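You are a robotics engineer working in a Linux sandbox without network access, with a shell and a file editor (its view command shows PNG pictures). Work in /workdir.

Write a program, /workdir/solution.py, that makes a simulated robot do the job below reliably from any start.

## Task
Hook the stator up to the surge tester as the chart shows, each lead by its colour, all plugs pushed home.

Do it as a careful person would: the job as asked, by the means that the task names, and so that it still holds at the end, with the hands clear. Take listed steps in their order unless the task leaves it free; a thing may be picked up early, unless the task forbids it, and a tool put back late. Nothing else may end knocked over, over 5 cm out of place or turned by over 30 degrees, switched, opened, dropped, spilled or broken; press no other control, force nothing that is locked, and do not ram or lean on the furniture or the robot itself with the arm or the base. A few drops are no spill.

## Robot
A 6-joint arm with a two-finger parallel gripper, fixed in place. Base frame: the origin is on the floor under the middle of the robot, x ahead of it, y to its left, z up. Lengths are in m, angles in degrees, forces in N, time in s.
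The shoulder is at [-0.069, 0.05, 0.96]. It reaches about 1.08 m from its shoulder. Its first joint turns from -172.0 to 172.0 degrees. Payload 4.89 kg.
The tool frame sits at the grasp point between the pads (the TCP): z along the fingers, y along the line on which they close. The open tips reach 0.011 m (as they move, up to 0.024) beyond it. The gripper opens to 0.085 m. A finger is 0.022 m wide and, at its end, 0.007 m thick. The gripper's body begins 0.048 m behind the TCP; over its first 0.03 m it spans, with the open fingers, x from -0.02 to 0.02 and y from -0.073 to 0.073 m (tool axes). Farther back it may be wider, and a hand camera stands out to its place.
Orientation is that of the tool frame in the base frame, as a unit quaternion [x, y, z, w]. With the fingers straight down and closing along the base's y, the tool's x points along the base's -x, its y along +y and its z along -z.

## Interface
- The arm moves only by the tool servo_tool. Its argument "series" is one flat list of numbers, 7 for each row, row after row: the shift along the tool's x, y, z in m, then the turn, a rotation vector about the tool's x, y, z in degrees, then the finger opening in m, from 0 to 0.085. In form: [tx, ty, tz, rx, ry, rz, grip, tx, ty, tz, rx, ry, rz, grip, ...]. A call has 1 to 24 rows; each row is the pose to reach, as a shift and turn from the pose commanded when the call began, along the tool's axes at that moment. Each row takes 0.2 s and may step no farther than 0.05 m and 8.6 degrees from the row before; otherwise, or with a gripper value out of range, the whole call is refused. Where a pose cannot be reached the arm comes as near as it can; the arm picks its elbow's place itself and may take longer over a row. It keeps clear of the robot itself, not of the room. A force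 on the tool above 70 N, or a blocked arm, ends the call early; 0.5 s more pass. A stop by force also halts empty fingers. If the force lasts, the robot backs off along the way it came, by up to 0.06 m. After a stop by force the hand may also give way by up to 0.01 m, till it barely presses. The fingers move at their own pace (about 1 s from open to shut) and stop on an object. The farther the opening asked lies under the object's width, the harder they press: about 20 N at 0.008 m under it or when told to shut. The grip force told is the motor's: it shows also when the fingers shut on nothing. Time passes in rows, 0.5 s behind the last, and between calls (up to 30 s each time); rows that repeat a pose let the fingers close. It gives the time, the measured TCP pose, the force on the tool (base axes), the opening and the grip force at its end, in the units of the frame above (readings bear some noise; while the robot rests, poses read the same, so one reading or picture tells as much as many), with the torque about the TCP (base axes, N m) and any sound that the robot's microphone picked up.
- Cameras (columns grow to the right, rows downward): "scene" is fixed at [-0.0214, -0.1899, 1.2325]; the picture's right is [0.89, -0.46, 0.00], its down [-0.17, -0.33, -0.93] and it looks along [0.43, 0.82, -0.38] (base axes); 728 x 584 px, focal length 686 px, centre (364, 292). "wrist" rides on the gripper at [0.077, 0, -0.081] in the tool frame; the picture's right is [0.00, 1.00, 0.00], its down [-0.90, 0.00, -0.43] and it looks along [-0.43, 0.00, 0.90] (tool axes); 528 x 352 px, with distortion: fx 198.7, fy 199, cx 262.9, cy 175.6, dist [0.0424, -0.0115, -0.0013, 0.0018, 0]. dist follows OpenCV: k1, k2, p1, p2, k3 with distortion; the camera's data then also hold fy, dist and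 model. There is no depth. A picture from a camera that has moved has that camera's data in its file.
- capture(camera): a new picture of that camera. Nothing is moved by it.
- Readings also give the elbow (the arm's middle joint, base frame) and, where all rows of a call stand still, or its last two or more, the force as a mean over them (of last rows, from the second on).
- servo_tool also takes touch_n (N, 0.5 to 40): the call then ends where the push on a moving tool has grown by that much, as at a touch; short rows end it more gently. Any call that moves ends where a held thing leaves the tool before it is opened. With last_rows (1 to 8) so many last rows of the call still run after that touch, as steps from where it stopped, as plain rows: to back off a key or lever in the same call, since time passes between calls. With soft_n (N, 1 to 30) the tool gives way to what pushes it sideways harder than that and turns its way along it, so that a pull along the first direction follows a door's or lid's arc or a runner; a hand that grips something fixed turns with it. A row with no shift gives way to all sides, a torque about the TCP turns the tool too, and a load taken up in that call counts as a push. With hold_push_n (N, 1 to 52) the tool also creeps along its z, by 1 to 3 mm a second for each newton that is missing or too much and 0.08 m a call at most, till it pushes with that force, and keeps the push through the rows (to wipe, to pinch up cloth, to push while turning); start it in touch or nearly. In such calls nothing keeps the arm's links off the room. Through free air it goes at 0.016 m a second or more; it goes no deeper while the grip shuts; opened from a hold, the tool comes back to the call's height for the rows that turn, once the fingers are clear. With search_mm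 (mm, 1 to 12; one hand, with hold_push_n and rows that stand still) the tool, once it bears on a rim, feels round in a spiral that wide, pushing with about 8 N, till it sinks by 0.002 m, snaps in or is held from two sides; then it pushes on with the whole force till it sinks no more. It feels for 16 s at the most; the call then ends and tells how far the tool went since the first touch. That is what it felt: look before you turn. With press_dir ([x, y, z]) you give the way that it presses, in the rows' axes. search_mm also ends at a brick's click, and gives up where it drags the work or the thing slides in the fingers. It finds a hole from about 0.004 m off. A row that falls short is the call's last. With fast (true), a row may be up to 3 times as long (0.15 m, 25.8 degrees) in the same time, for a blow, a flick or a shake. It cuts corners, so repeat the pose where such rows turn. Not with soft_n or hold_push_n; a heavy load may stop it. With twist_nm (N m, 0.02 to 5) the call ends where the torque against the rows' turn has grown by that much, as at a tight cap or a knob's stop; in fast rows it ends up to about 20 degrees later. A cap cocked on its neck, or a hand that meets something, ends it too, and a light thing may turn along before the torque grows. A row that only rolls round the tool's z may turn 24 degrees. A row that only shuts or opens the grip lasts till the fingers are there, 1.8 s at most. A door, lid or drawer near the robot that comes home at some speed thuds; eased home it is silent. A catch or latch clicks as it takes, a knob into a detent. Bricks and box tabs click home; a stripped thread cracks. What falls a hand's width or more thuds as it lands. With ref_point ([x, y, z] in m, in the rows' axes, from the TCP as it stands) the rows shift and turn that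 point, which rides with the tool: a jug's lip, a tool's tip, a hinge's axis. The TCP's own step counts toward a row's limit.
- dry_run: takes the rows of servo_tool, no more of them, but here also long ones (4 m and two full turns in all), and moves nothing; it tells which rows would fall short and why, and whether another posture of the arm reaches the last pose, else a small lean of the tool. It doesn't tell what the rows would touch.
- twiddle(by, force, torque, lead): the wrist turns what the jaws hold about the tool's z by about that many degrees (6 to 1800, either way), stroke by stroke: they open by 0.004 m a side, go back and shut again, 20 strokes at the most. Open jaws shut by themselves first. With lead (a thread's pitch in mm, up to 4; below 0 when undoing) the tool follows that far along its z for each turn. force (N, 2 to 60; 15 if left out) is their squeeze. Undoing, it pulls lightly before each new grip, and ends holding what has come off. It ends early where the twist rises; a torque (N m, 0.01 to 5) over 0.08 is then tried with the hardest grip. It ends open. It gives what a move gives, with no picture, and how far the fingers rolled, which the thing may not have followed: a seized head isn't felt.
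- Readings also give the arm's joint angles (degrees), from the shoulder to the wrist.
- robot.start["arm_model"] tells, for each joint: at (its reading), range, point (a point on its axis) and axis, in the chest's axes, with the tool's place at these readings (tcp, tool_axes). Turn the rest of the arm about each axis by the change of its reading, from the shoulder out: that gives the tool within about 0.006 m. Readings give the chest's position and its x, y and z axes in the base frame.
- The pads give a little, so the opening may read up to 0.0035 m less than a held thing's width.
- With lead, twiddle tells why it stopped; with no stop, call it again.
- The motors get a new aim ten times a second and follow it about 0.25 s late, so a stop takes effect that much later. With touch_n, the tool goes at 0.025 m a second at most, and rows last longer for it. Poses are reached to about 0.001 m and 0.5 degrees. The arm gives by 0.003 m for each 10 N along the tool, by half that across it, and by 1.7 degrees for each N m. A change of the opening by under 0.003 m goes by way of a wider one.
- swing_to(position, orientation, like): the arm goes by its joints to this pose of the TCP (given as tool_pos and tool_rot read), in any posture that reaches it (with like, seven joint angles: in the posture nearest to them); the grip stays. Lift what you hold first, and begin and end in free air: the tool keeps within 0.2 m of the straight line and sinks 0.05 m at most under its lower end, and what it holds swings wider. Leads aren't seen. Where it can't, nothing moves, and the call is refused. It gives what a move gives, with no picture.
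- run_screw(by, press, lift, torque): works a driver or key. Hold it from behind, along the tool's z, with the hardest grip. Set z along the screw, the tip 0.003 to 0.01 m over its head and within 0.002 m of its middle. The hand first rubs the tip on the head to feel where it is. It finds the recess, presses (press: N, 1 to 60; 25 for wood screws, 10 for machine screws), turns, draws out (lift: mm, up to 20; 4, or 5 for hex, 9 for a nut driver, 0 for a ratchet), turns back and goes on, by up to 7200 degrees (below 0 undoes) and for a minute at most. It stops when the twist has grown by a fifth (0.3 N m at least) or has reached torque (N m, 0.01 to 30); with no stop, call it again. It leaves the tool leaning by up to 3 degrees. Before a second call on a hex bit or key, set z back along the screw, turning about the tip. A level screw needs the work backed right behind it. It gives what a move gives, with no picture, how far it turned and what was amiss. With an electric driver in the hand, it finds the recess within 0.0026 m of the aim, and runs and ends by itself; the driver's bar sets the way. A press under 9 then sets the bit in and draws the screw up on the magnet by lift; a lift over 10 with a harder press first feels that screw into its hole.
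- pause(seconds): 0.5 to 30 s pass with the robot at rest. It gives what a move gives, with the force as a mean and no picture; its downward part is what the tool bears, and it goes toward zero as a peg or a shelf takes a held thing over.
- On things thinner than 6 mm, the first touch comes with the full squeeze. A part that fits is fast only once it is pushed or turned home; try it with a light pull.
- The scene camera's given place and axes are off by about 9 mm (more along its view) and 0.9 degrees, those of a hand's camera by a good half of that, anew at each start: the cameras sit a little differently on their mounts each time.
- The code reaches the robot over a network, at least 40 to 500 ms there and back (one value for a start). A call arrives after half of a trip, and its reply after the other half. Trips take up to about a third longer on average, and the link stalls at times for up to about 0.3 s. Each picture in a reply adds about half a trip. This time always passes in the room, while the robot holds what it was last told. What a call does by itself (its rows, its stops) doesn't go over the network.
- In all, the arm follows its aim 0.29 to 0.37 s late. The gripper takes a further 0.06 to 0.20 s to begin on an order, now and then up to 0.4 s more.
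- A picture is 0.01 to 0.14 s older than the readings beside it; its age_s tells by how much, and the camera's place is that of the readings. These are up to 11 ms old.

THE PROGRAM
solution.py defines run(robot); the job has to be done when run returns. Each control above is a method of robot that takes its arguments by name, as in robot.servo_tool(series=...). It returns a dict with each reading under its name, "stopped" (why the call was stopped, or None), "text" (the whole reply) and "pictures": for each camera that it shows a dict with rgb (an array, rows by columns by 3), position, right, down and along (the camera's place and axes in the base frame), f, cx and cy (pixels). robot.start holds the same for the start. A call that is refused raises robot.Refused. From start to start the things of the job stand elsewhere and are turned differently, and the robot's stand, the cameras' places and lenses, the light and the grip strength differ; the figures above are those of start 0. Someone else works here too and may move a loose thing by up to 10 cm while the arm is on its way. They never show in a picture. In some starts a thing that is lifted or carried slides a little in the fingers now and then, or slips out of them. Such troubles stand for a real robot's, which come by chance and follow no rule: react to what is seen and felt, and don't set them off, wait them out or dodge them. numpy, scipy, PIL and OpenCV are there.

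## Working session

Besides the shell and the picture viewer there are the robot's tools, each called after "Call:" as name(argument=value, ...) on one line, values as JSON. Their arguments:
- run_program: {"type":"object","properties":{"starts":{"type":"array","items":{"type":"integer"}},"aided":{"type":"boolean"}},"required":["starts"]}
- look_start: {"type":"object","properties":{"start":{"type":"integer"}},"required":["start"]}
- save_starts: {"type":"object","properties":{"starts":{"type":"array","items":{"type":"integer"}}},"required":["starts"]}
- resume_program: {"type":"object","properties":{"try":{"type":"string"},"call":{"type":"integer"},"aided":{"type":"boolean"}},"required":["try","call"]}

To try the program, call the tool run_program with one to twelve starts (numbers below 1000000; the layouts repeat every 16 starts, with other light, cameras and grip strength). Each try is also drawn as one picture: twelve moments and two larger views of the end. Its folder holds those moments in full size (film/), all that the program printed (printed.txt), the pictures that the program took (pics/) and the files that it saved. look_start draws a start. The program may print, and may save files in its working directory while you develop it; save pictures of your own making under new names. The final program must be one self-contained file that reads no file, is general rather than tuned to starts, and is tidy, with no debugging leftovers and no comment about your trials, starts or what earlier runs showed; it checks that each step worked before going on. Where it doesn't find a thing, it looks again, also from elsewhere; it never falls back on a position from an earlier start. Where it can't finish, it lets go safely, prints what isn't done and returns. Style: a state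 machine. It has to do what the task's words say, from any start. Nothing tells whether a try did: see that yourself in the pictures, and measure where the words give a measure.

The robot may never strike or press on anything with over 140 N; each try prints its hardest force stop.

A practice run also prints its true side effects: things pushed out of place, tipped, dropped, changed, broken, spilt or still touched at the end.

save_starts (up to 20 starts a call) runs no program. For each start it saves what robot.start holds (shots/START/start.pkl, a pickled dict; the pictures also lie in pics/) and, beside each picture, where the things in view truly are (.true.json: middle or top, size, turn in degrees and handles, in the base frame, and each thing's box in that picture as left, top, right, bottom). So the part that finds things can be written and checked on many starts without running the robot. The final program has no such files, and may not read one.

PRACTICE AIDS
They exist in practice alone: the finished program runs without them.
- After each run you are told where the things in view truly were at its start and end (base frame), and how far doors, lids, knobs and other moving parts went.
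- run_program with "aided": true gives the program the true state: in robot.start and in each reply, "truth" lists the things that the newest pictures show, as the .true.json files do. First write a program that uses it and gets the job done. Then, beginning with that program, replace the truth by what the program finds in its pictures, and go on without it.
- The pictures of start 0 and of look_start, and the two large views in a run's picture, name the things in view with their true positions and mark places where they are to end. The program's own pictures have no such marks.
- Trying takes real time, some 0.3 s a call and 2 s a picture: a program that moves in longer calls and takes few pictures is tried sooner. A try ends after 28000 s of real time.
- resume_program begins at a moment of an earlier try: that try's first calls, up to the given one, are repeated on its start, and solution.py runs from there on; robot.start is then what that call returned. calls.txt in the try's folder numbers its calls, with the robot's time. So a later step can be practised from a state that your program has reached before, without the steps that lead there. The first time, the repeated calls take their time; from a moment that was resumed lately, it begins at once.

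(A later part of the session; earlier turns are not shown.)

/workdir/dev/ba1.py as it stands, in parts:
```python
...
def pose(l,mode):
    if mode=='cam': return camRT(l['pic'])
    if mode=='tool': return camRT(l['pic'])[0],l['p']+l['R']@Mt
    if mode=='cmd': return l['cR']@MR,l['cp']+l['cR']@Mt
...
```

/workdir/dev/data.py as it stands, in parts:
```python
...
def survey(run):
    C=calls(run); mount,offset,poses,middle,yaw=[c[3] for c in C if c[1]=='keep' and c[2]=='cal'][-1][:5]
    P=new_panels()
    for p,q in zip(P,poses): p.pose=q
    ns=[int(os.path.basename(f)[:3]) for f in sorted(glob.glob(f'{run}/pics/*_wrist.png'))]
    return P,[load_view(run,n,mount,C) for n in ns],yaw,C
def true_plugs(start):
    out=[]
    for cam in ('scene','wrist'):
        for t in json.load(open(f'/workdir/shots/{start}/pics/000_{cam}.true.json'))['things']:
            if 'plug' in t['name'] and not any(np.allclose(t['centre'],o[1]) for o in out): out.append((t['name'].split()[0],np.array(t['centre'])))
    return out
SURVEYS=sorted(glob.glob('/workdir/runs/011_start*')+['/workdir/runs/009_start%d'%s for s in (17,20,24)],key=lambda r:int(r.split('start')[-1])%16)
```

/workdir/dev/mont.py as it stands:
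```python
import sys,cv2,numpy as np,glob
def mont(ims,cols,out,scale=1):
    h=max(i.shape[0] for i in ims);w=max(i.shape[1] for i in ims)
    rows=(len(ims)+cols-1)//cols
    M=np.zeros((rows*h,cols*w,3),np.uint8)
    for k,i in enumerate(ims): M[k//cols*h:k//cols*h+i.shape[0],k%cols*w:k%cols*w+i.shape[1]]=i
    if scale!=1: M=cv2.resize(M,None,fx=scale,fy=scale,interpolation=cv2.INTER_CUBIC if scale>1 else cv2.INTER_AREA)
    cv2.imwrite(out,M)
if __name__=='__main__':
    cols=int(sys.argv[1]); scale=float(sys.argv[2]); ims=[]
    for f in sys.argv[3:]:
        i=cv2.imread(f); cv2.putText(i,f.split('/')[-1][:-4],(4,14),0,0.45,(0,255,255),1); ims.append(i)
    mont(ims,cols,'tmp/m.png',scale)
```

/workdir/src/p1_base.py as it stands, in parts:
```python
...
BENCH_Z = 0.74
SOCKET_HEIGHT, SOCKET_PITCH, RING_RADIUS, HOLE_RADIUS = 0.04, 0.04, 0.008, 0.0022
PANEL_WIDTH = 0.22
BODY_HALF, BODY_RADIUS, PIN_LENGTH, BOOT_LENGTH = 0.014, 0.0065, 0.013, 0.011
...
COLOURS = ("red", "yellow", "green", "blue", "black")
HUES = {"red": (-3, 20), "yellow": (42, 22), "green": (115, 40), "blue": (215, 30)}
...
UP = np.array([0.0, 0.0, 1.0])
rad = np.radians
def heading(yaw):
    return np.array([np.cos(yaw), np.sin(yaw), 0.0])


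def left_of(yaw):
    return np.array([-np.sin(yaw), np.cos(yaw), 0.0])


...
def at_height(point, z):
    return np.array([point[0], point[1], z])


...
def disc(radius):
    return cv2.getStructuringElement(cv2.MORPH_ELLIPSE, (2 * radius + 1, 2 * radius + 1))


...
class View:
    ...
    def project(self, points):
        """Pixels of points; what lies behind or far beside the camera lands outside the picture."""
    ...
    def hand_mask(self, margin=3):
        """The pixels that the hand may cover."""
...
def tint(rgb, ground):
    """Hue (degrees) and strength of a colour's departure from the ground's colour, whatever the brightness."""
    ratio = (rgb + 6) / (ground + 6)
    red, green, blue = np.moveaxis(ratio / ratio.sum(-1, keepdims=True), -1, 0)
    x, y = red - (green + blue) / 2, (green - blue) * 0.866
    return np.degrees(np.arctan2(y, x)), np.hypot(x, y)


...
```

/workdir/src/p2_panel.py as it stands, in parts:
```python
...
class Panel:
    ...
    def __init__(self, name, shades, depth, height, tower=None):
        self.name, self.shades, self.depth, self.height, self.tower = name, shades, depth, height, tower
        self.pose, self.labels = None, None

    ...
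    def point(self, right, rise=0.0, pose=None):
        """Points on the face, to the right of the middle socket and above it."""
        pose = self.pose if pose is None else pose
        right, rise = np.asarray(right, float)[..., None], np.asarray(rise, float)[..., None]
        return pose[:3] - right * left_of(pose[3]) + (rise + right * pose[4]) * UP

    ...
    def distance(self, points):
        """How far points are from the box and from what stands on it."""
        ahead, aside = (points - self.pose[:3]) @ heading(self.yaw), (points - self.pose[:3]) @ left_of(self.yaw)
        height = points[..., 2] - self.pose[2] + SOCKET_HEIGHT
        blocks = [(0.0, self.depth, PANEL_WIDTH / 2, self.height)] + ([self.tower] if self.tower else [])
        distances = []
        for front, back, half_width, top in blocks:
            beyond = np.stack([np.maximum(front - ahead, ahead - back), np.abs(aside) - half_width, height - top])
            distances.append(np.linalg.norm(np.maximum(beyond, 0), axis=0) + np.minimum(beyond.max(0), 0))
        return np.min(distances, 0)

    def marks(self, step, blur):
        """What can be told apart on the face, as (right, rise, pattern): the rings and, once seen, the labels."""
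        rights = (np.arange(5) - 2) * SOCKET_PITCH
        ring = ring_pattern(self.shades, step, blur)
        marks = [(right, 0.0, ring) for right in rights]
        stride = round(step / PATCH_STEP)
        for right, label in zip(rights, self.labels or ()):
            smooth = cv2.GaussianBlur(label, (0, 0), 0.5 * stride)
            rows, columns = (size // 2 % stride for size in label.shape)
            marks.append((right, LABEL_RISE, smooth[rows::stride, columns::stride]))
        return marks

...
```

View /workdir/tmp/m.png

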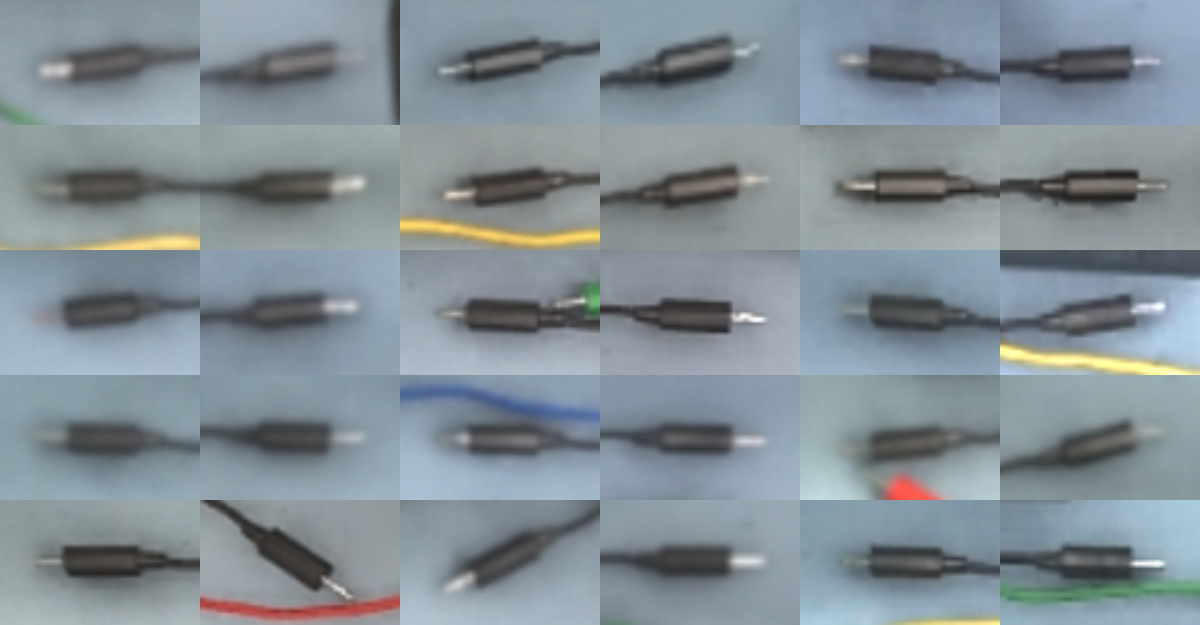

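```bash
cd /workdir && cat > src/p3_leads.py <<'E'


# ---------------------------------------------------------------- leads and plugs in pictures

FULL_TINT = {"red": 0.4, "yellow": 0.28, "green": 0.16, "blue": 0.2}
REST_Z = BENCH_Z + BODY_RADIUS
MAP_STEP = 0.001


def cylinder_points(back, front, back_radius, front_radius):
    """The two rims of a piece of a plug whose axis is x."""
    around = np.linspace(0, 2 * np.pi, 16, endpoint=False)
    return np.vstack([np.column_stack([np.full(16, x), radius * np.cos(around), radius * np.sin(around)])
                      for x, radius in ((back, back_radius), (front, front_radius))])


PLUG_BODY = cylinder_points(-BODY_HALF, BODY_HALF, BODY_RADIUS, BODY_RADIUS)
PLUG_BOOT = cylinder_points(-BODY_HALF - BOOT_LENGTH, -BODY_HALF, 0.0036, 0.0048)
PLUG_PIN = cylinder_points(BODY_HALF, BODY_HALF + PIN_LENGTH, 0.0022, 0.0022)
PLUG_TAIL = cylinder_points(-0.05, -BODY_HALF - BOOT_LENGTH, 0.012, 0.003)


class Plug:
    """The middle of a plug's body, and the yaw and the upward pitch of its pin."""

    def __init__(self, colour, place, yaw, pitch=0.0):
        self.colour, self.place, self.yaw, self.pitch = colour, np.array(place, float), yaw, pitch
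        self.axis = np.cos(pitch) * heading(yaw) + np.sin(pitch) * UP

    def carry(self, points):
        side = left_of(self.yaw)
        return points @ np.array([self.axis, side, np.cross(self.axis, side)]) + self.place

    def along(self, distance):
        return self.place + distance * self.axis


def inside_outline(pixels, corners):
    """How many pixels deep each pixel lies in the convex hull of some corners."""
    hull = corners[cv2.convexHull(corners.astype(np.float32), returnPoints=False)[:, 0]]
    edges = np.roll(hull, -1, 0) - hull
    normals = np.column_stack([-edges[:, 1], edges[:, 0]]) / np.maximum(np.hypot(*edges.T), 1e-9)[:, None]
    return (pixels @ normals.T - np.sum(hull * normals, 1)).min(1)


class LeadView:
    """A view with, for each colour, the share of each pixel that a lead of that colour covers."""

    def __init__(self, view, panels, hand_margin=2):
        self.view = view
        self.boxes = np.zeros(view.rgb.shape[:2], np.uint8)
        for panel in panels:
            for corners in panel.outlines():
                pixels = view.project(corners[(corners - view.place) @ view.axes[:, 2] > 0.01])
                if len(pixels):
                    cv2.fillConvexPoly(self.boxes, cv2.convexHull(np.round(pixels).astype(np.int32)), 1)
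        self.boxes = cv2.dilate(self.boxes, disc(1)) > 0
        self.hand = view.hand_mask(hand_margin)
        self.open = ~(self.boxes | self.hand)
        rgb = cv2.GaussianBlur(view.rgb, (0, 0), 0.6)
        ground = self._bench_colour(rgb)
        hue, strength = tint(rgb, ground)
        bright_enough = np.clip((rgb.max(2) - 12) / 12, 0, 1)
        self.cover = {}
        for colour, (middle, spread) in HUES.items():
            off = np.abs((hue - middle + 180) % 360 - 180)
            share = np.clip((strength - 0.02) / (FULL_TINT[colour] - 0.02), 0, 1)
            self.cover[colour] = (share * np.clip((spread + 5 - off) / 10, 0, 1) * bright_enough).astype(np.float32)
        coloured = cv2.dilate((np.max(list(self.cover.values()), 0) > 0.45).astype(np.uint8), disc(1)) > 0
        blue = rgb[..., 2]
        undecided = np.indices(blue.shape).sum(0) % 2 * 255
        reach = int(0.026 * view.focal[0] / max(view.place[2] - BENCH_Z, 0.1))
        local = cv2.medianBlur(np.where(self.open & ~coloured, blue, undecided).astype(np.uint8), 2 * reach + 1)
        warmth = np.clip(strength * np.cos(rad(hue - 15)), -0.1, 0.06)
        darkness = 1 - blue / np.maximum(local, 1) + 3 * warmth
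        self.cover["black"] = (np.clip((darkness - 0.1) / 0.5, 0, 1) * ~coloured).astype(np.float32)

    def _bench_colour(self, rgb):
        """The commonest colour among the open pixels that look steeply down."""
        rows, columns = np.nonzero(self.open[::4, ::4])
        rays = self.view.rays(np.column_stack([columns, rows]) * 4)
        steep = np.argsort(rays[:, 2] / np.linalg.norm(rays, axis=1))[:len(rays) * 2 // 3]
        colours = rgb[rows[steep] * 4, columns[steep] * 4]
        ground = np.median(colours[colours[:, 2] > 0.93 * colours[:, 1]], 0) if np.any(
            colours[:, 2] > 0.93 * colours[:, 1]) else np.median(colours, 0)
        strength = tint(colours, ground)[1]
        return np.median(colours[strength <= np.median(strength)], 0)

    def others(self, colour):
        return np.max([cover for name, cover in self.cover.items() if name != colour], 0)


class BenchMap:
    """The leads on the bench around a place, seen from above; each spot from the view that sees it most steeply."""

    def __init__(self, lead_views, middle, half_size):
        count = int(half_size / MAP_STEP)
        self.corner = at_height(middle, BENCH_Z + 0.005) - (count * MAP_STEP, count * MAP_STEP, 0)
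        cells = np.indices((2 * count + 1,) * 2).transpose(1, 2, 0) * MAP_STEP
        grid = self.corner + np.dstack([cells, np.zeros(cells.shape[:2])])
        steepest = np.full(grid.shape[:2], 0.45)
        self.cover = {colour: np.zeros(grid.shape[:2], np.float32) for colour in COLOURS}
        for seen in lead_views:
            pixels = seen.view.project(grid).astype(np.float32)
            to_camera = seen.view.place - grid
            steepness = to_camera[..., 2] / np.linalg.norm(to_camera, axis=2)
            better = (cv2.remap(seen.open.astype(np.float32), pixels, None, cv2.INTER_LINEAR) > 0.99) & (
                steepness > steepest)
            steepest[better] = steepness[better]
            for colour in COLOURS:
                self.cover[colour][better] = cv2.remap(seen.cover[colour], pixels, None, cv2.INTER_LINEAR)[better]
        self.unseen = (steepest == 0.45).astype(np.float32)

    def read(self, layer, points):
        cells = np.moveaxis((points[..., :2] - self.corner[:2]) / MAP_STEP, -1, 0)
        return ndimage.map_coordinates(layer, cells.reshape(2, -1), order=1).reshape(cells.shape[1:])

    def others(self, colour):
        return np.max([cover for name, cover in self.cover.items() if name != colour], 0)

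    def plugs(self, colour):
        """What looks like a plug of this colour with a cable behind it, the most convincing first."""
        cover = self.cover[colour]
        filled = np.maximum(cover, 0.6 * self.others(colour))
        thick = cv2.filter2D(cover, -1, disc(5) / disc(5).sum())
        peaks = np.argwhere((thick == cv2.dilate(thick, disc(9))) & (thick > 0.55))
        peaks = peaks[np.argsort(-thick[tuple(peaks.T)])[:60]]
        yaws = rad(np.arange(0, 360, 7.5))
        axes = np.array([[heading(yaw), left_of(yaw)] for yaw in yaws])
        shifts = np.array([(along, aside) for along in np.arange(-12, 13, 2) for aside in (-2, 0, 2)]) * 0.001
        zones = [(filled, 1.0, range(-12, 13, 3), (-4, 0, 4)), (cover, -1.0, range(-14, 15, 4), (-12, 12)),
                 (cover, -0.5, (20, 24, 30, 36), (-5, 0, 5)), (filled, 0.5, (-18, -22, -26, -30, -34), (0,)),
                 (cover, -0.3, (-22, -26), (-7, 7))]
        found = []
        for peak in peaks:
            places = self.corner + np.r_[peak * MAP_STEP, 0] + shifts @ axes
            score = 0.0
            for layer, weight, alongs, asides in zones:
                zone = np.array([(along, aside) for along in alongs for aside in asides]) * 0.001 @ axes
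                score = score + weight * self.read(layer, places[:, :, None] + zone[:, None]).mean(2)
            turned, shifted = np.unravel_index(np.argmax(score), score.shape)
            found.append((score[turned, shifted], Plug(colour, at_height(places[turned, shifted], REST_Z), yaws[turned])))
        plugs = []
        for score, plug in sorted(found, key=lambda entry: -entry[0]):
            if score > 0.7 and all(np.linalg.norm(plug.place - other.place) > 0.02 for other in plugs):
                plug.score = score
                plugs.append(plug)
        return plugs

    def cable(self, plug, length):
        """Points 5 mm apart along a plug's cable, from its boot on, as far as it can be followed."""
        cover = self.cover[plug.colour]
        worth = np.maximum(cover, 0.3 * self.others(plug.colour)) - 0.3
        bends = rad(np.array([0, -6, 6, -14, 14, -24, 24]))
        paths = plug.along(-BODY_HALF - BOOT_LENGTH)[None, None]
        yaws, scores = np.array([plug.yaw + np.pi]), np.zeros(1)
        best, best_score = paths[0], 0.0
        for _ in range(int(length / 0.005)):
            yaws = (yaws[:, None] + bends).ravel()
            parents = np.repeat(np.arange(len(paths)), len(bends))
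            ends = paths[parents, -1] + 0.005 * np.column_stack([np.cos(yaws), np.sin(yaws), 0 * yaws])
            scores = scores[parents] + self.read(worth, ends) - 0.8 * np.tile(bends, len(paths)) ** 2
            keep = np.argsort(-scores)[:40]
            paths = np.concatenate([paths[parents[keep]], ends[keep, None]], 1)
            yaws, scores = yaws[keep], scores[keep]
            if scores[0] > best_score:
                best, best_score = paths[0], scores[0]
            elif scores[0] < best_score - 1.5:
                break
        return best


class Outline:
    """The pixels of one view around a plug, to compare with the plug's shape."""

    def __init__(self, seen, plug, margin):
        self.view = seen.view
        corners = self.view.project(plug.carry(np.vstack([PLUG_BODY, PLUG_BOOT])))
        self.scale = self.view.focal[0] / np.linalg.norm(plug.place - self.view.place)
        low = np.clip(corners.min(0) - margin * self.scale, 0, self.view.size).astype(int)
        high = np.clip(corners.max(0) + margin * self.scale, 0, self.view.size).astype(int)
        pixels = np.mgrid[low[0]:high[0], low[1]:high[1]].reshape(2, -1).T
        usable = ~seen.hand & (seen.others(plug.colour) < 0.5 if plug.colour == "black" else
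                               np.max([seen.cover[c] for c in HUES if c != plug.colour], 0) < 0.5)
        if plug.colour == "black":
            usable &= seen.open
        pixels = pixels[usable[pixels[:, 1], pixels[:, 0]]]
        self.pixels = pixels[inside_outline(pixels, corners) > -margin * self.scale]
        self.cover = seen.cover[plug.colour][self.pixels[:, 1], self.pixels[:, 0]]

    def depth(self, plug, *pieces):
        return np.max([inside_outline(self.pixels, self.view.project(plug.carry(piece))) for piece in pieces], 0)

    def misses(self, plug, softness):
        """Per pixel, the cover that the plug would give less the cover seen."""
        drawn = 1 / (1 + np.exp(-np.clip(self.depth(plug, PLUG_BODY, PLUG_BOOT) / softness, -20, 20)))
        either = np.clip(self.depth(plug, PLUG_TAIL) / softness / 2 + 0.5, 0, 1)
        return np.where(self.cover > drawn, 1 - either, 1) * (drawn - self.cover)

    def agreement(self, plug):
        """The shares of the plug's body that are seen and that are rightly coloured, less the colour around it."""
        depth = self.depth(plug, PLUG_BODY) / self.scale
        within = depth > 0.001
        around = (np.abs(depth + 0.004) < 0.001) & (self.depth(plug, PLUG_BOOT, PLUG_TAIL) < -0.002 * self.scale)
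        area = cv2.contourArea(cv2.convexHull(self.view.project(plug.carry(PLUG_BODY)).astype(np.float32)))
        if within.sum() < 0.25 * area:
            return 0.0
        return self.cover[within].mean() - (self.cover[around].mean() if around.any() else 0.0)


def fit_plug(lead_views, make, spread):
    """Fit a plug's outline. `make` builds the plug from some changes, which may be about as large as `spread`."""
    change = np.zeros(len(spread))
    for margin, softness in ((0.012, 2.0), (0.006, 0.7)):
        outlines = [Outline(seen, make(change * spread), margin) for seen in lead_views]

        def residuals(values):
            plug = make(values * spread)
            return np.concatenate([outline.misses(plug, softness) for outline in outlines] + [0.5 * values])

        change = least_squares(residuals, change + 1e-3, max_nfev=25, diff_step=None).x
    plug = make(change * spread)
    return plug, min(outline.agreement(plug) for outline in outlines)


def fit_lying_plug(lead_views, guess):
    """The pose of a plug on the bench, and how well it agrees with the views."""
    def make(change):
        return Plug(guess.colour, at_height(guess.place, REST_Z) + change[:3], guess.yaw + change[3], change[4])

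    free = len(lead_views) > 1
    return fit_plug(lead_views, make, np.array([0.01, 0.01, 0.002 if free else 1e-5, 0.3, 0.05 if free else 1e-4]))
E
python3 - <<'E'
s=open('/workdir/src/p2_panel.py').read()
s=s.replace('''        self.name, self.shades, self.depth, self.height, self.tower = name, shades, depth, height, tower
''','''        self.name, self.shades = name, shades
        self.blocks = [(0.0, depth, PANEL_WIDTH / 2, height)] + ([tower] if tower else [])
''')
s=s.replace('''        blocks = [(0.0, self.depth, PANEL_WIDTH / 2, self.height)] + ([self.tower] if self.tower else [])
        distances = []
        for front, back, half_width, top in blocks:''','''        distances = []
        for front, back, half_width, top in self.blocks:''')
s=s.replace('''    def marks(self''','''    def outlines(self):
        """Points on the edges of the box and of what stands on it."""
        ahead = heading(self.yaw)
        return [np.array([self.point(right, height - SOCKET_HEIGHT) + depth * ahead
                          for right in np.linspace(-half_width, half_width, 5)
                          for depth in np.linspace(front, back, 5) for height in np.linspace(0, top, 3)])
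                for front, back, half_width, top in self.blocks]

    def marks(self''')
open('/workdir/src/p2_panel.py','w').write(s)
E
cat > dev/t_det.py <<'E'
import sys,time; sys.path.insert(0,'/workdir/dev')
from data import *
BGR={'red':(0,0,255),'yellow':(0,255,255),'green':(0,255,0),'blue':(255,80,0),'black':(255,255,255)}
def show(M,extra=()):
    im=np.zeros(M.unseen.shape+(3,),np.float32)+M.unseen[...,None]*50
    for c in COLOURS: im+=M.cover[c][...,None]*np.array(BGR[c])
    return np.clip(im,0,255).astype(np.uint8)
def px(M,p): return tuple(np.round((p[:2]-M.corner[:2])/MAP_STEP)[::-1].astype(int).tolist())
if __name__=='__main__':
  ims=[]
  for run in SURVEYS:
    st=int(run.split('start')[-1]); P,V,yaw,C=survey(run); T=true_plugs(st)
    front=at_height(np.mean([p.pose[:3] for p in P],0),0.745)
    t=time.time(); L=[LeadView(v,P) for v in V[-3:]]; t1=time.time(); M=BenchMap(L,front-0.12*heading(yaw),0.5); t2=time.time()
    im=show(M); line=''
    for c in COLOURS:
        for p in M.plugs(c):
            cab=M.cable(p,0.48)
            l=min(L,key=lambda l:np.linalg.norm(l.view.place-p.place))
            q,a=fit_lying_plug([l],p)
            e=min([q.along(0.001)-x for n,x in T if n==c],key=np.linalg.norm)
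            line+=f' {c[:3]}{p.score:.1f}/{a:.1f}/{len(cab)}'+(f'({e@q.axis*1000:.0f},{e@left_of(q.yaw)*1000:.0f})' if np.linalg.norm(e)<0.02 else '(FALSE)')
            cv2.arrowedLine(im,px(M,p.place),px(M,p.along(0.04)),(255,0,255),2)
            cv2.polylines(im,[np.array([px(M,x) for x in cab])],False,(255,0,255),1)
    print(st,line); 
    R=cv2.getRotationMatrix2D((500,500),180-np.degrees(yaw),1); ims.append(cv2.warpAffine(im,R,(1001,1001))[250:730])
  print(t1-t,t2-t1,time.time()-t2)
  mont(ims[:15],3,'tmp/m.png',0.5)
E
python3 dev/t_det.py
```

```text
32  red1.1/0.8/97(-1,0) red1.1/0.8/97(-2,1) yel1.3/0.9/97(-1,0) yel1.2/0.9/97(-2,-0) yel1.0/0.4/1(FALSE) yel0.9/0.3/2(FALSE) yel0.8/0.4/3(FALSE) gre1.2/0.9/52(-2,-0) gre1.1/0.8/97(-1,-0) blu1.2/0.9/97(-1,-1) blu1.2/0.9/97(-2,1) bla1.1/0.9/97(-1,1) bla1.1/0.7/97(-3,-1) bla0.8/0.3/45(FALSE) bla0.8/0.5/38(FALSE) bla0.8/0.0/90(FALSE) bla0.8/0.5/13(FALSE) bla0.7/0.5/4(FALSE)
17  red1.4/0.9/97(-3,1) red1.3/1.0/97(1,-0) yel1.3/0.9/53(-1,-0) yel1.1/0.8/24(-3,0) yel0.7/0.4/51(FALSE) gre1.4/1.0/97(-3,0) gre1.4/1.0/97(0,-0) blu1.4/1.0/97(-3,0) blu1.4/1.0/97(1,-1) blu0.7/0.4/8(FALSE) bla1.3/0.9/16(-3,0) bla1.3/0.8/32(3,-0) bla0.9/0.0/33(FALSE) bla0.9/0.6/97(FALSE) bla0.8/0.4/97(FALSE) bla0.8/0.5/97(FALSE) bla0.8/0.0/2(FALSE) bla0.8/0.3/55(FALSE) bla0.7/0.0/17(FALSE) bla0.7/0.3/22(FALSE)
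34  red1.4/0.9/97(-2,-1) red1.4/1.0/75(1,-0) yel1.4/1.0/97(-2,-1) yel1.4/1.0/97(1,1) yel1.2/0.4/5(FALSE) yel1.2/0.5/5(FALSE) yel1.1/0.5/5(FALSE) yel1.1/0.5/5(FALSE) yel1.1/0.5/5(FALSE) yel0.7/0.4/9(FALSE) yel0.7/0.4/35(FALSE) yel0.7/0.4/9(FALSE) gre1.4/1.0/97(-0,0) gre1.3/1.0/97(-3,0) blu1.4/1.0/97(1,1) blu1.3/1.0/97(-3,0) bla1.4/0.9/27(-2,-1) bla1.4/0.9/54(2,1) bla1.2/0.7/6(FALSE) bla1.0/0.4/35(FALSE) bla0.9/0.3/25(FALSE) bla0.9/0.4/25(FALSE) bla0.9/0.5/17(FALSE) bla0.9/0.0/24(FALSE) bla0.9/0.4/6(FALSE) bla0.9/0.5/17(FALSE) bla0.9/0.0/5(FALSE) bla0.8/0.0/16(FALSE) bla0.8/0.5/4(FALSE) bla0.8/0.0/32(FALSE) bla0.8/0.4/12(FALSE) bla0.8/0.3/1(FALSE) bla0.8/0.5/4(FALSE) bla0.8/0.5/4(FALSE) bla0.8/0.0/55(FALSE) bla0.7/0.3/38(FALSE) bla0.7/0.5/1(FALSE) bla0.7/0.0/1(FALSE)
35  red1.3/0.9/97(1,0) red1.3/0.9/97(-3,0) yel1.4/1.0/97(-2,-0) yel1.3/1.0/97(1,-1) yel1.1/0.4/5(FALSE) yel1.1/0.4/4(FALSE) yel0.9/0.4/4(FALSE) gre1.4/1.0/97(-0,-1) gre1.3/1.0/97(-2,1) blu1.4/1.0/97(0,-0) blu1.3/1.0/97(-3,1) bla1.3/0.9/97(-3,-0) bla1.3/0.9/97(3,-1) bla1.2/0.6/10(FALSE) bla0.9/0.0/25(FALSE) bla0.9/0.6/15(FALSE) bla0.9/0.4/16(FALSE) bla0.8/0.5/21(FALSE) bla0.8/0.0/20(FALSE) bla0.8/0.0/31(FALSE) bla0.8/0.4/5(FALSE) bla0.8/0.5/13(FALSE) bla0.8/0.5/7(FALSE) bla0.8/0.4/14(FALSE) bla0.8/0.5/12(FALSE) bla0.7/0.3/29(FALSE) bla0.7/0.5/21(FALSE) bla0.7/0.0/1(FALSE) bla0.7/0.0/69(FALSE)
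20  red1.4/1.0/97(1,1) red1.4/1.0/97(-2,-1) yel1.4/1.0/97(-2,-1) yel1.4/1.0/97(1,-0) yel0.8/0.4/9(FALSE) yel0.8/0.4/8(FALSE) yel0.7/0.4/27(FALSE) yel0.7/0.4/16(FALSE) gre1.4/1.0/97(-2,-0) gre1.3/1.0/97(0,-0) blu1.3/1.0/97(0,-0) blu1.3/0.8/97(-3,-1) blu0.7/0.4/7(FALSE) blu0.7/0.3/19(FALSE) bla1.4/0.9/97(1,0) bla1.3/0.9/97(-0,-0) bla0.9/0.6/1(FALSE) bla0.8/0.0/20(FALSE) bla0.8/0.5/13(FALSE) bla0.8/0.3/2(FALSE) bla0.8/0.4/6(FALSE) bla0.7/0.5/2(FALSE)
37  red1.4/1.0/97(-2,-1) red1.4/1.0/97(0,1) yel1.4/1.0/97(-2,-1) yel1.4/0.9/97(-0,0) yel1.1/0.4/3(FALSE) yel1.1/0.5/3(FALSE) yel1.1/0.4/5(FALSE) yel1.1/0.5/4(FALSE) yel0.8/0.4/89(FALSE) gre1.4/1.0/97(-0,1) gre1.4/1.0/97(-2,-1) blu1.4/1.0/97(0,1) blu1.4/1.0/97(-2,-1) bla1.3/0.9/97(0,0) bla1.2/0.8/97(2,-0) bla0.9/0.6/97(FALSE) bla0.8/0.4/84(FALSE) bla0.8/0.0/51(FALSE) bla0.8/0.4/80(FALSE) bla0.8/0.6/5(FALSE) bla0.8/0.5/97(FALSE) bla0.8/0.6/70(FALSE) bla0.8/0.6/7(FALSE) bla0.8/0.0/59(FALSE) bla0.8/0.4/91(FALSE) bla0.8/0.2/2(FALSE) bla0.8/0.4/3(FALSE) bla0.8/0.4/97(FALSE) bla0.8/0.2/97(FALSE) bla0.7/0.6/93(FALSE) bla0.7/0.3/7(FALSE) bla0.7/0.4/7(FALSE) bla0.7/0.4/34(FALSE)
38  red1.3/0.9/97(1,-0) red1.3/0.9/97(-3,1) yel1.4/1.0/97(1,-0) yel1.3/0.9/97(-3,1) yel0.9/0.4/1(FALSE) yel0.9/0.4/49(FALSE) yel0.9/0.4/1(FALSE) yel0.8/0.4/64(FALSE) yel0.8/0.5/37(FALSE) yel0.8/0.4/1(FALSE) yel0.8/0.4/10(FALSE) yel0.7/0.4/71(FALSE) gre1.2/0.9/97(-3,1) gre1.2/0.9/97(1,-1) blu1.4/1.0/97(1,-0) blu1.4/1.0/97(-3,1) bla1.3/0.9/97(-3,0) bla1.2/0.9/97(2,-1) bla1.0/0.8/1(FALSE) bla0.8/0.5/14(FALSE) bla0.8/0.4/19(FALSE) bla0.8/0.4/23(FALSE) bla0.7/0.5/23(FALSE) bla0.7/0.4/20(FALSE)
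39  red1.4/1.0/97(-0,-0) red1.4/1.0/97(-3,-1) yel1.4/1.0/97(-2,-1) yel1.4/1.0/97(1,1) yel1.0/0.4/1(FALSE) yel0.9/0.4/1(FALSE) yel0.8/0.5/1(FALSE) yel0.7/0.7/91(-12,0) yel0.7/0.4/30(FALSE) gre1.3/1.0/97(0,1) gre1.3/0.9/97(-2,-1) blu1.4/1.0/97(-2,-0) blu1.4/1.0/97(0,1) bla1.4/1.0/97(-1,-1) bla1.4/1.0/97(2,1) bla1.0/0.0/24(FALSE) bla0.9/0.5/9(FALSE) bla0.9/0.5/22(FALSE) bla0.8/0.6/97(FALSE) bla0.8/0.5/49(FALSE) bla0.8/0.0/81(FALSE) bla0.8/0.3/95(FALSE) bla0.8/0.4/83(FALSE) bla0.8/0.6/1(FALSE) bla0.8/0.4/1(FALSE) bla0.8/0.4/16(FALSE) bla0.7/0.4/75(FALSE) bla0.7/0.4/23(FALSE) bla0.7/0.0/3(FALSE) bla0.7/0.4/16(FALSE)
24  red1.4/0.9/97(-2,0) red1.3/1.0/97(-1,-1) yel1.4/1.0/97(-2,0) yel1.4/0.9/97(0,-0) yel0.8/0.4/55(FALSE) yel0.8/0.6/1(FALSE) yel0.8/0.4/8(FALSE) yel0.7/0.4/1(FALSE) yel0.7/0.4/34(FALSE) gre1.3/1.0/97(-1,-0) gre1.3/0.9/97(-2,-0) blu1.5/1.0/97(0,-0) blu1.4/1.0/97(-2,0) blu0.8/0.4/6(FALSE) bla1.3/0.9/97(-1,0) bla1.1/0.8/19(0,-1) bla1.0/0.6/17(FALSE) bla0.9/0.4/20(FALSE) bla0.8/0.5/27(FALSE) bla0.8/0.4/3(FALSE) bla0.8/0.4/11(FALSE) bla0.8/0.4/76(FALSE) bla0.8/0.5/34(FALSE) bla0.8/0.4/4(FALSE) bla0.7/0.5/82(FALSE) bla0.7/0.3/25(FALSE) bla0.7/0.0/5(FALSE) bla0.7/0.4/3(FALSE)
41  red1.3/0.9/97(1,0) red1.3/0.9/97(-3,-1) yel1.4/1.0/97(-2,-0) yel1.4/1.0/97(1,1) yel1.0/0.5/1(FALSE) yel1.0/0.4/1(FALSE) yel0.9/0.5/1(FALSE) gre1.3/0.9/97(1,0) gre1.2/0.9/97(-2,0) blu1.3/0.9/97(-3,-0) blu1.2/0.9/97(-0,0) bla1.3/0.9/97(-2,-0) bla1.2/0.9/97(3,1) bla0.9/0.0/14(FALSE) bla0.9/0.5/21(FALSE) bla0.8/0.5/15(FALSE) bla0.8/0.2/59(FALSE) bla0.8/0.4/13(FALSE) bla0.8/0.6/2(FALSE) bla0.7/0.3/6(FALSE) bla0.7/0.5/22(FALSE) bla0.7/0.5/4(FALSE)
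42  red1.3/0.9/97(0,-0) red1.3/0.9/97(-2,-0) yel1.3/0.9/17(-2,0) yel1.3/0.9/52(-0,-0) yel1.0/0.5/1(FALSE) yel0.9/0.4/1(FALSE) yel0.8/0.4/49(FALSE) yel0.8/0.4/6(FALSE) yel0.7/0.5/1(FALSE) gre1.3/0.9/97(-3,-0) gre1.2/0.9/97(0,-0) blu1.3/0.9/97(0,0) blu1.3/0.9/97(-4,-1) bla1.3/0.9/97(-2,-0) bla1.2/0.9/97(1,0) bla1.1/0.8/1(FALSE) bla1.0/0.6/7(FALSE) bla0.8/0.4/4(FALSE) bla0.8/0.5/15(FALSE) bla0.8/0.6/1(FALSE) bla0.7/0.0/1(FALSE) bla0.7/0.0/4(FALSE)
43  red1.3/0.9/97(-1,-2) red1.2/0.9/97(-2,2) yel1.3/0.9/65(-0,-2) yel1.3/0.9/16(-1,2) yel1.2/0.4/3(FALSE) yel1.1/0.4/3(FALSE) yel1.1/0.5/3(FALSE) yel0.8/0.4/9(FALSE) gre1.3/1.0/97(-1,1) gre1.3/1.0/97(-1,-2) blu1.4/0.9/97(-1,2) blu1.4/1.0/97(-1,-1) bla1.3/0.9/97(-2,-3) bla1.1/0.8/97(2,3) bla1.0/0.5/13(FALSE) bla1.0/0.7/23(FALSE) bla0.9/0.0/79(FALSE) bla0.9/0.4/78(FALSE) bla0.9/0.4/86(FALSE) bla0.9/0.6/4(FALSE) bla0.9/0.6/14(FALSE) bla0.9/0.5/60(FALSE) bla0.8/0.4/4(FALSE) bla0.8/0.6/22(FALSE) bla0.8/0.5/17(FALSE) bla0.8/0.3/20(FALSE) bla0.8/0.5/97(FALSE) bla0.8/0.5/16(FALSE) bla0.8/0.2/49(FALSE) bla0.8/0.4/34(FALSE) bla0.7/0.5/16(FALSE) bla0.7/0.0/20(FALSE) bla0.7/0.0/1(FALSE) bla0.7/0.4/2(FALSE) bla0.7/0.3/7(FALSE) bla0.7/0.4/22(FALSE)
44  red1.4/1.0/97(-0,-0) red1.4/0.9/97(-2,0) yel1.4/1.0/97(-2,0) yel1.4/1.0/97(1,0) yel1.3/0.4/7(FALSE) yel1.3/0.5/6(FALSE) yel1.1/0.4/7(FALSE) yel1.1/0.5/6(FALSE) yel1.0/0.5/8(FALSE) yel1.0/0.4/7(FALSE) yel0.9/0.5/29(FALSE) yel0.9/0.4/9(FALSE) yel0.8/0.4/42(FALSE) yel0.8/0.5/82(FALSE) yel0.8/0.5/35(FALSE) yel0.7/0.4/9(FALSE) yel0.7/0.4/42(FALSE) gre1.3/1.0/97(-3,0) gre1.3/1.0/97(-1,-1) blu1.4/1.0/97(0,-0) blu1.3/1.0/97(-1,0) bla1.4/1.0/97(-2,0) bla1.4/0.9/97(0,-0) bla1.1/0.7/8(FALSE) bla1.0/0.0/31(FALSE) bla1.0/0.0/28(FALSE) bla1.0/0.5/50(FALSE) bla1.0/0.4/4(FALSE) bla1.0/0.5/6(FALSE) bla0.9/0.3/31(FALSE)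 bla0.9/0.4/11(FALSE) bla0.9/0.6/15(FALSE) bla0.8/0.3/27(FALSE) bla0.8/0.4/6(FALSE) bla0.8/0.5/16(FALSE) bla0.8/0.5/12(FALSE) bla0.8/0.4/17(FALSE) bla0.8/0.5/21(FALSE) bla0.8/0.8/94(-14,-1) bla0.8/0.5/70(FALSE) bla0.7/0.6/1(FALSE)
45  red1.3/0.9/97(-2,1) red1.3/0.9/97(-1,-1) yel1.4/1.0/97(-1,-0) yel1.3/0.9/97(-3,0) yel1.0/0.5/2(FALSE) yel0.9/0.5/1(FALSE) yel0.7/0.5/1(FALSE) gre1.2/0.9/97(-1,-0) gre1.2/0.9/97(-2,1) gre0.7/0.1/12(FALSE) blu1.4/1.0/97(-1,-0) blu1.4/1.0/97(-2,1) blu0.7/0.0/22(FALSE) blu0.7/0.4/6(FALSE) bla1.4/1.0/97(-2,0) bla1.3/0.9/97(1,-1) bla0.9/0.6/2(FALSE) bla0.9/0.0/84(FALSE) bla0.8/0.5/22(FALSE) bla0.8/0.5/14(FALSE) bla0.8/0.5/21(FALSE) bla0.8/0.0/12(FALSE) bla0.8/0.4/22(FALSE) bla0.8/0.4/4(FALSE) bla0.7/0.5/86(FALSE) bla0.7/0.3/37(FALSE) bla0.7/0.2/19(FALSE)
46  red1.4/1.0/97(-1,0) red1.4/1.0/97(-1,0) yel1.4/1.0/97(-1,0) yel1.4/1.0/97(-1,-0) yel1.0/0.4/2(FALSE) yel1.0/0.5/2(FALSE) yel0.9/0.4/45(FALSE) yel0.9/0.5/1(FALSE) yel0.8/0.4/8(FALSE) yel0.7/0.5/37(FALSE) yel0.7/0.4/68(FALSE) gre1.3/0.9/97(-1,-0) gre1.3/0.9/97(-2,-0) blu1.4/1.0/97(-1,0) blu1.3/1.0/97(-1,0) bla1.4/0.8/97(0,0) bla1.3/0.9/97(2,0) bla0.9/0.6/60(FALSE) bla0.9/0.4/68(FALSE) bla0.9/0.5/21(FALSE) bla0.9/0.5/23(FALSE) bla0.8/0.5/53(FALSE) bla0.8/0.4/5(FALSE) bla0.8/0.4/37(FALSE) bla0.8/0.4/6(FALSE) bla0.8/0.4/4(FALSE) bla0.8/0.0/6(FALSE) bla0.8/0.4/13(FALSE) bla0.8/0.4/3(FALSE) bla0.8/0.0/10(FALSE) bla0.7/0.2/44(FALSE) bla0.7/0.6/23(FALSE) bla0.7/0.4/14(FALSE)
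0.11982941627502441 0.4743833541870117 4.9959495067596436
```

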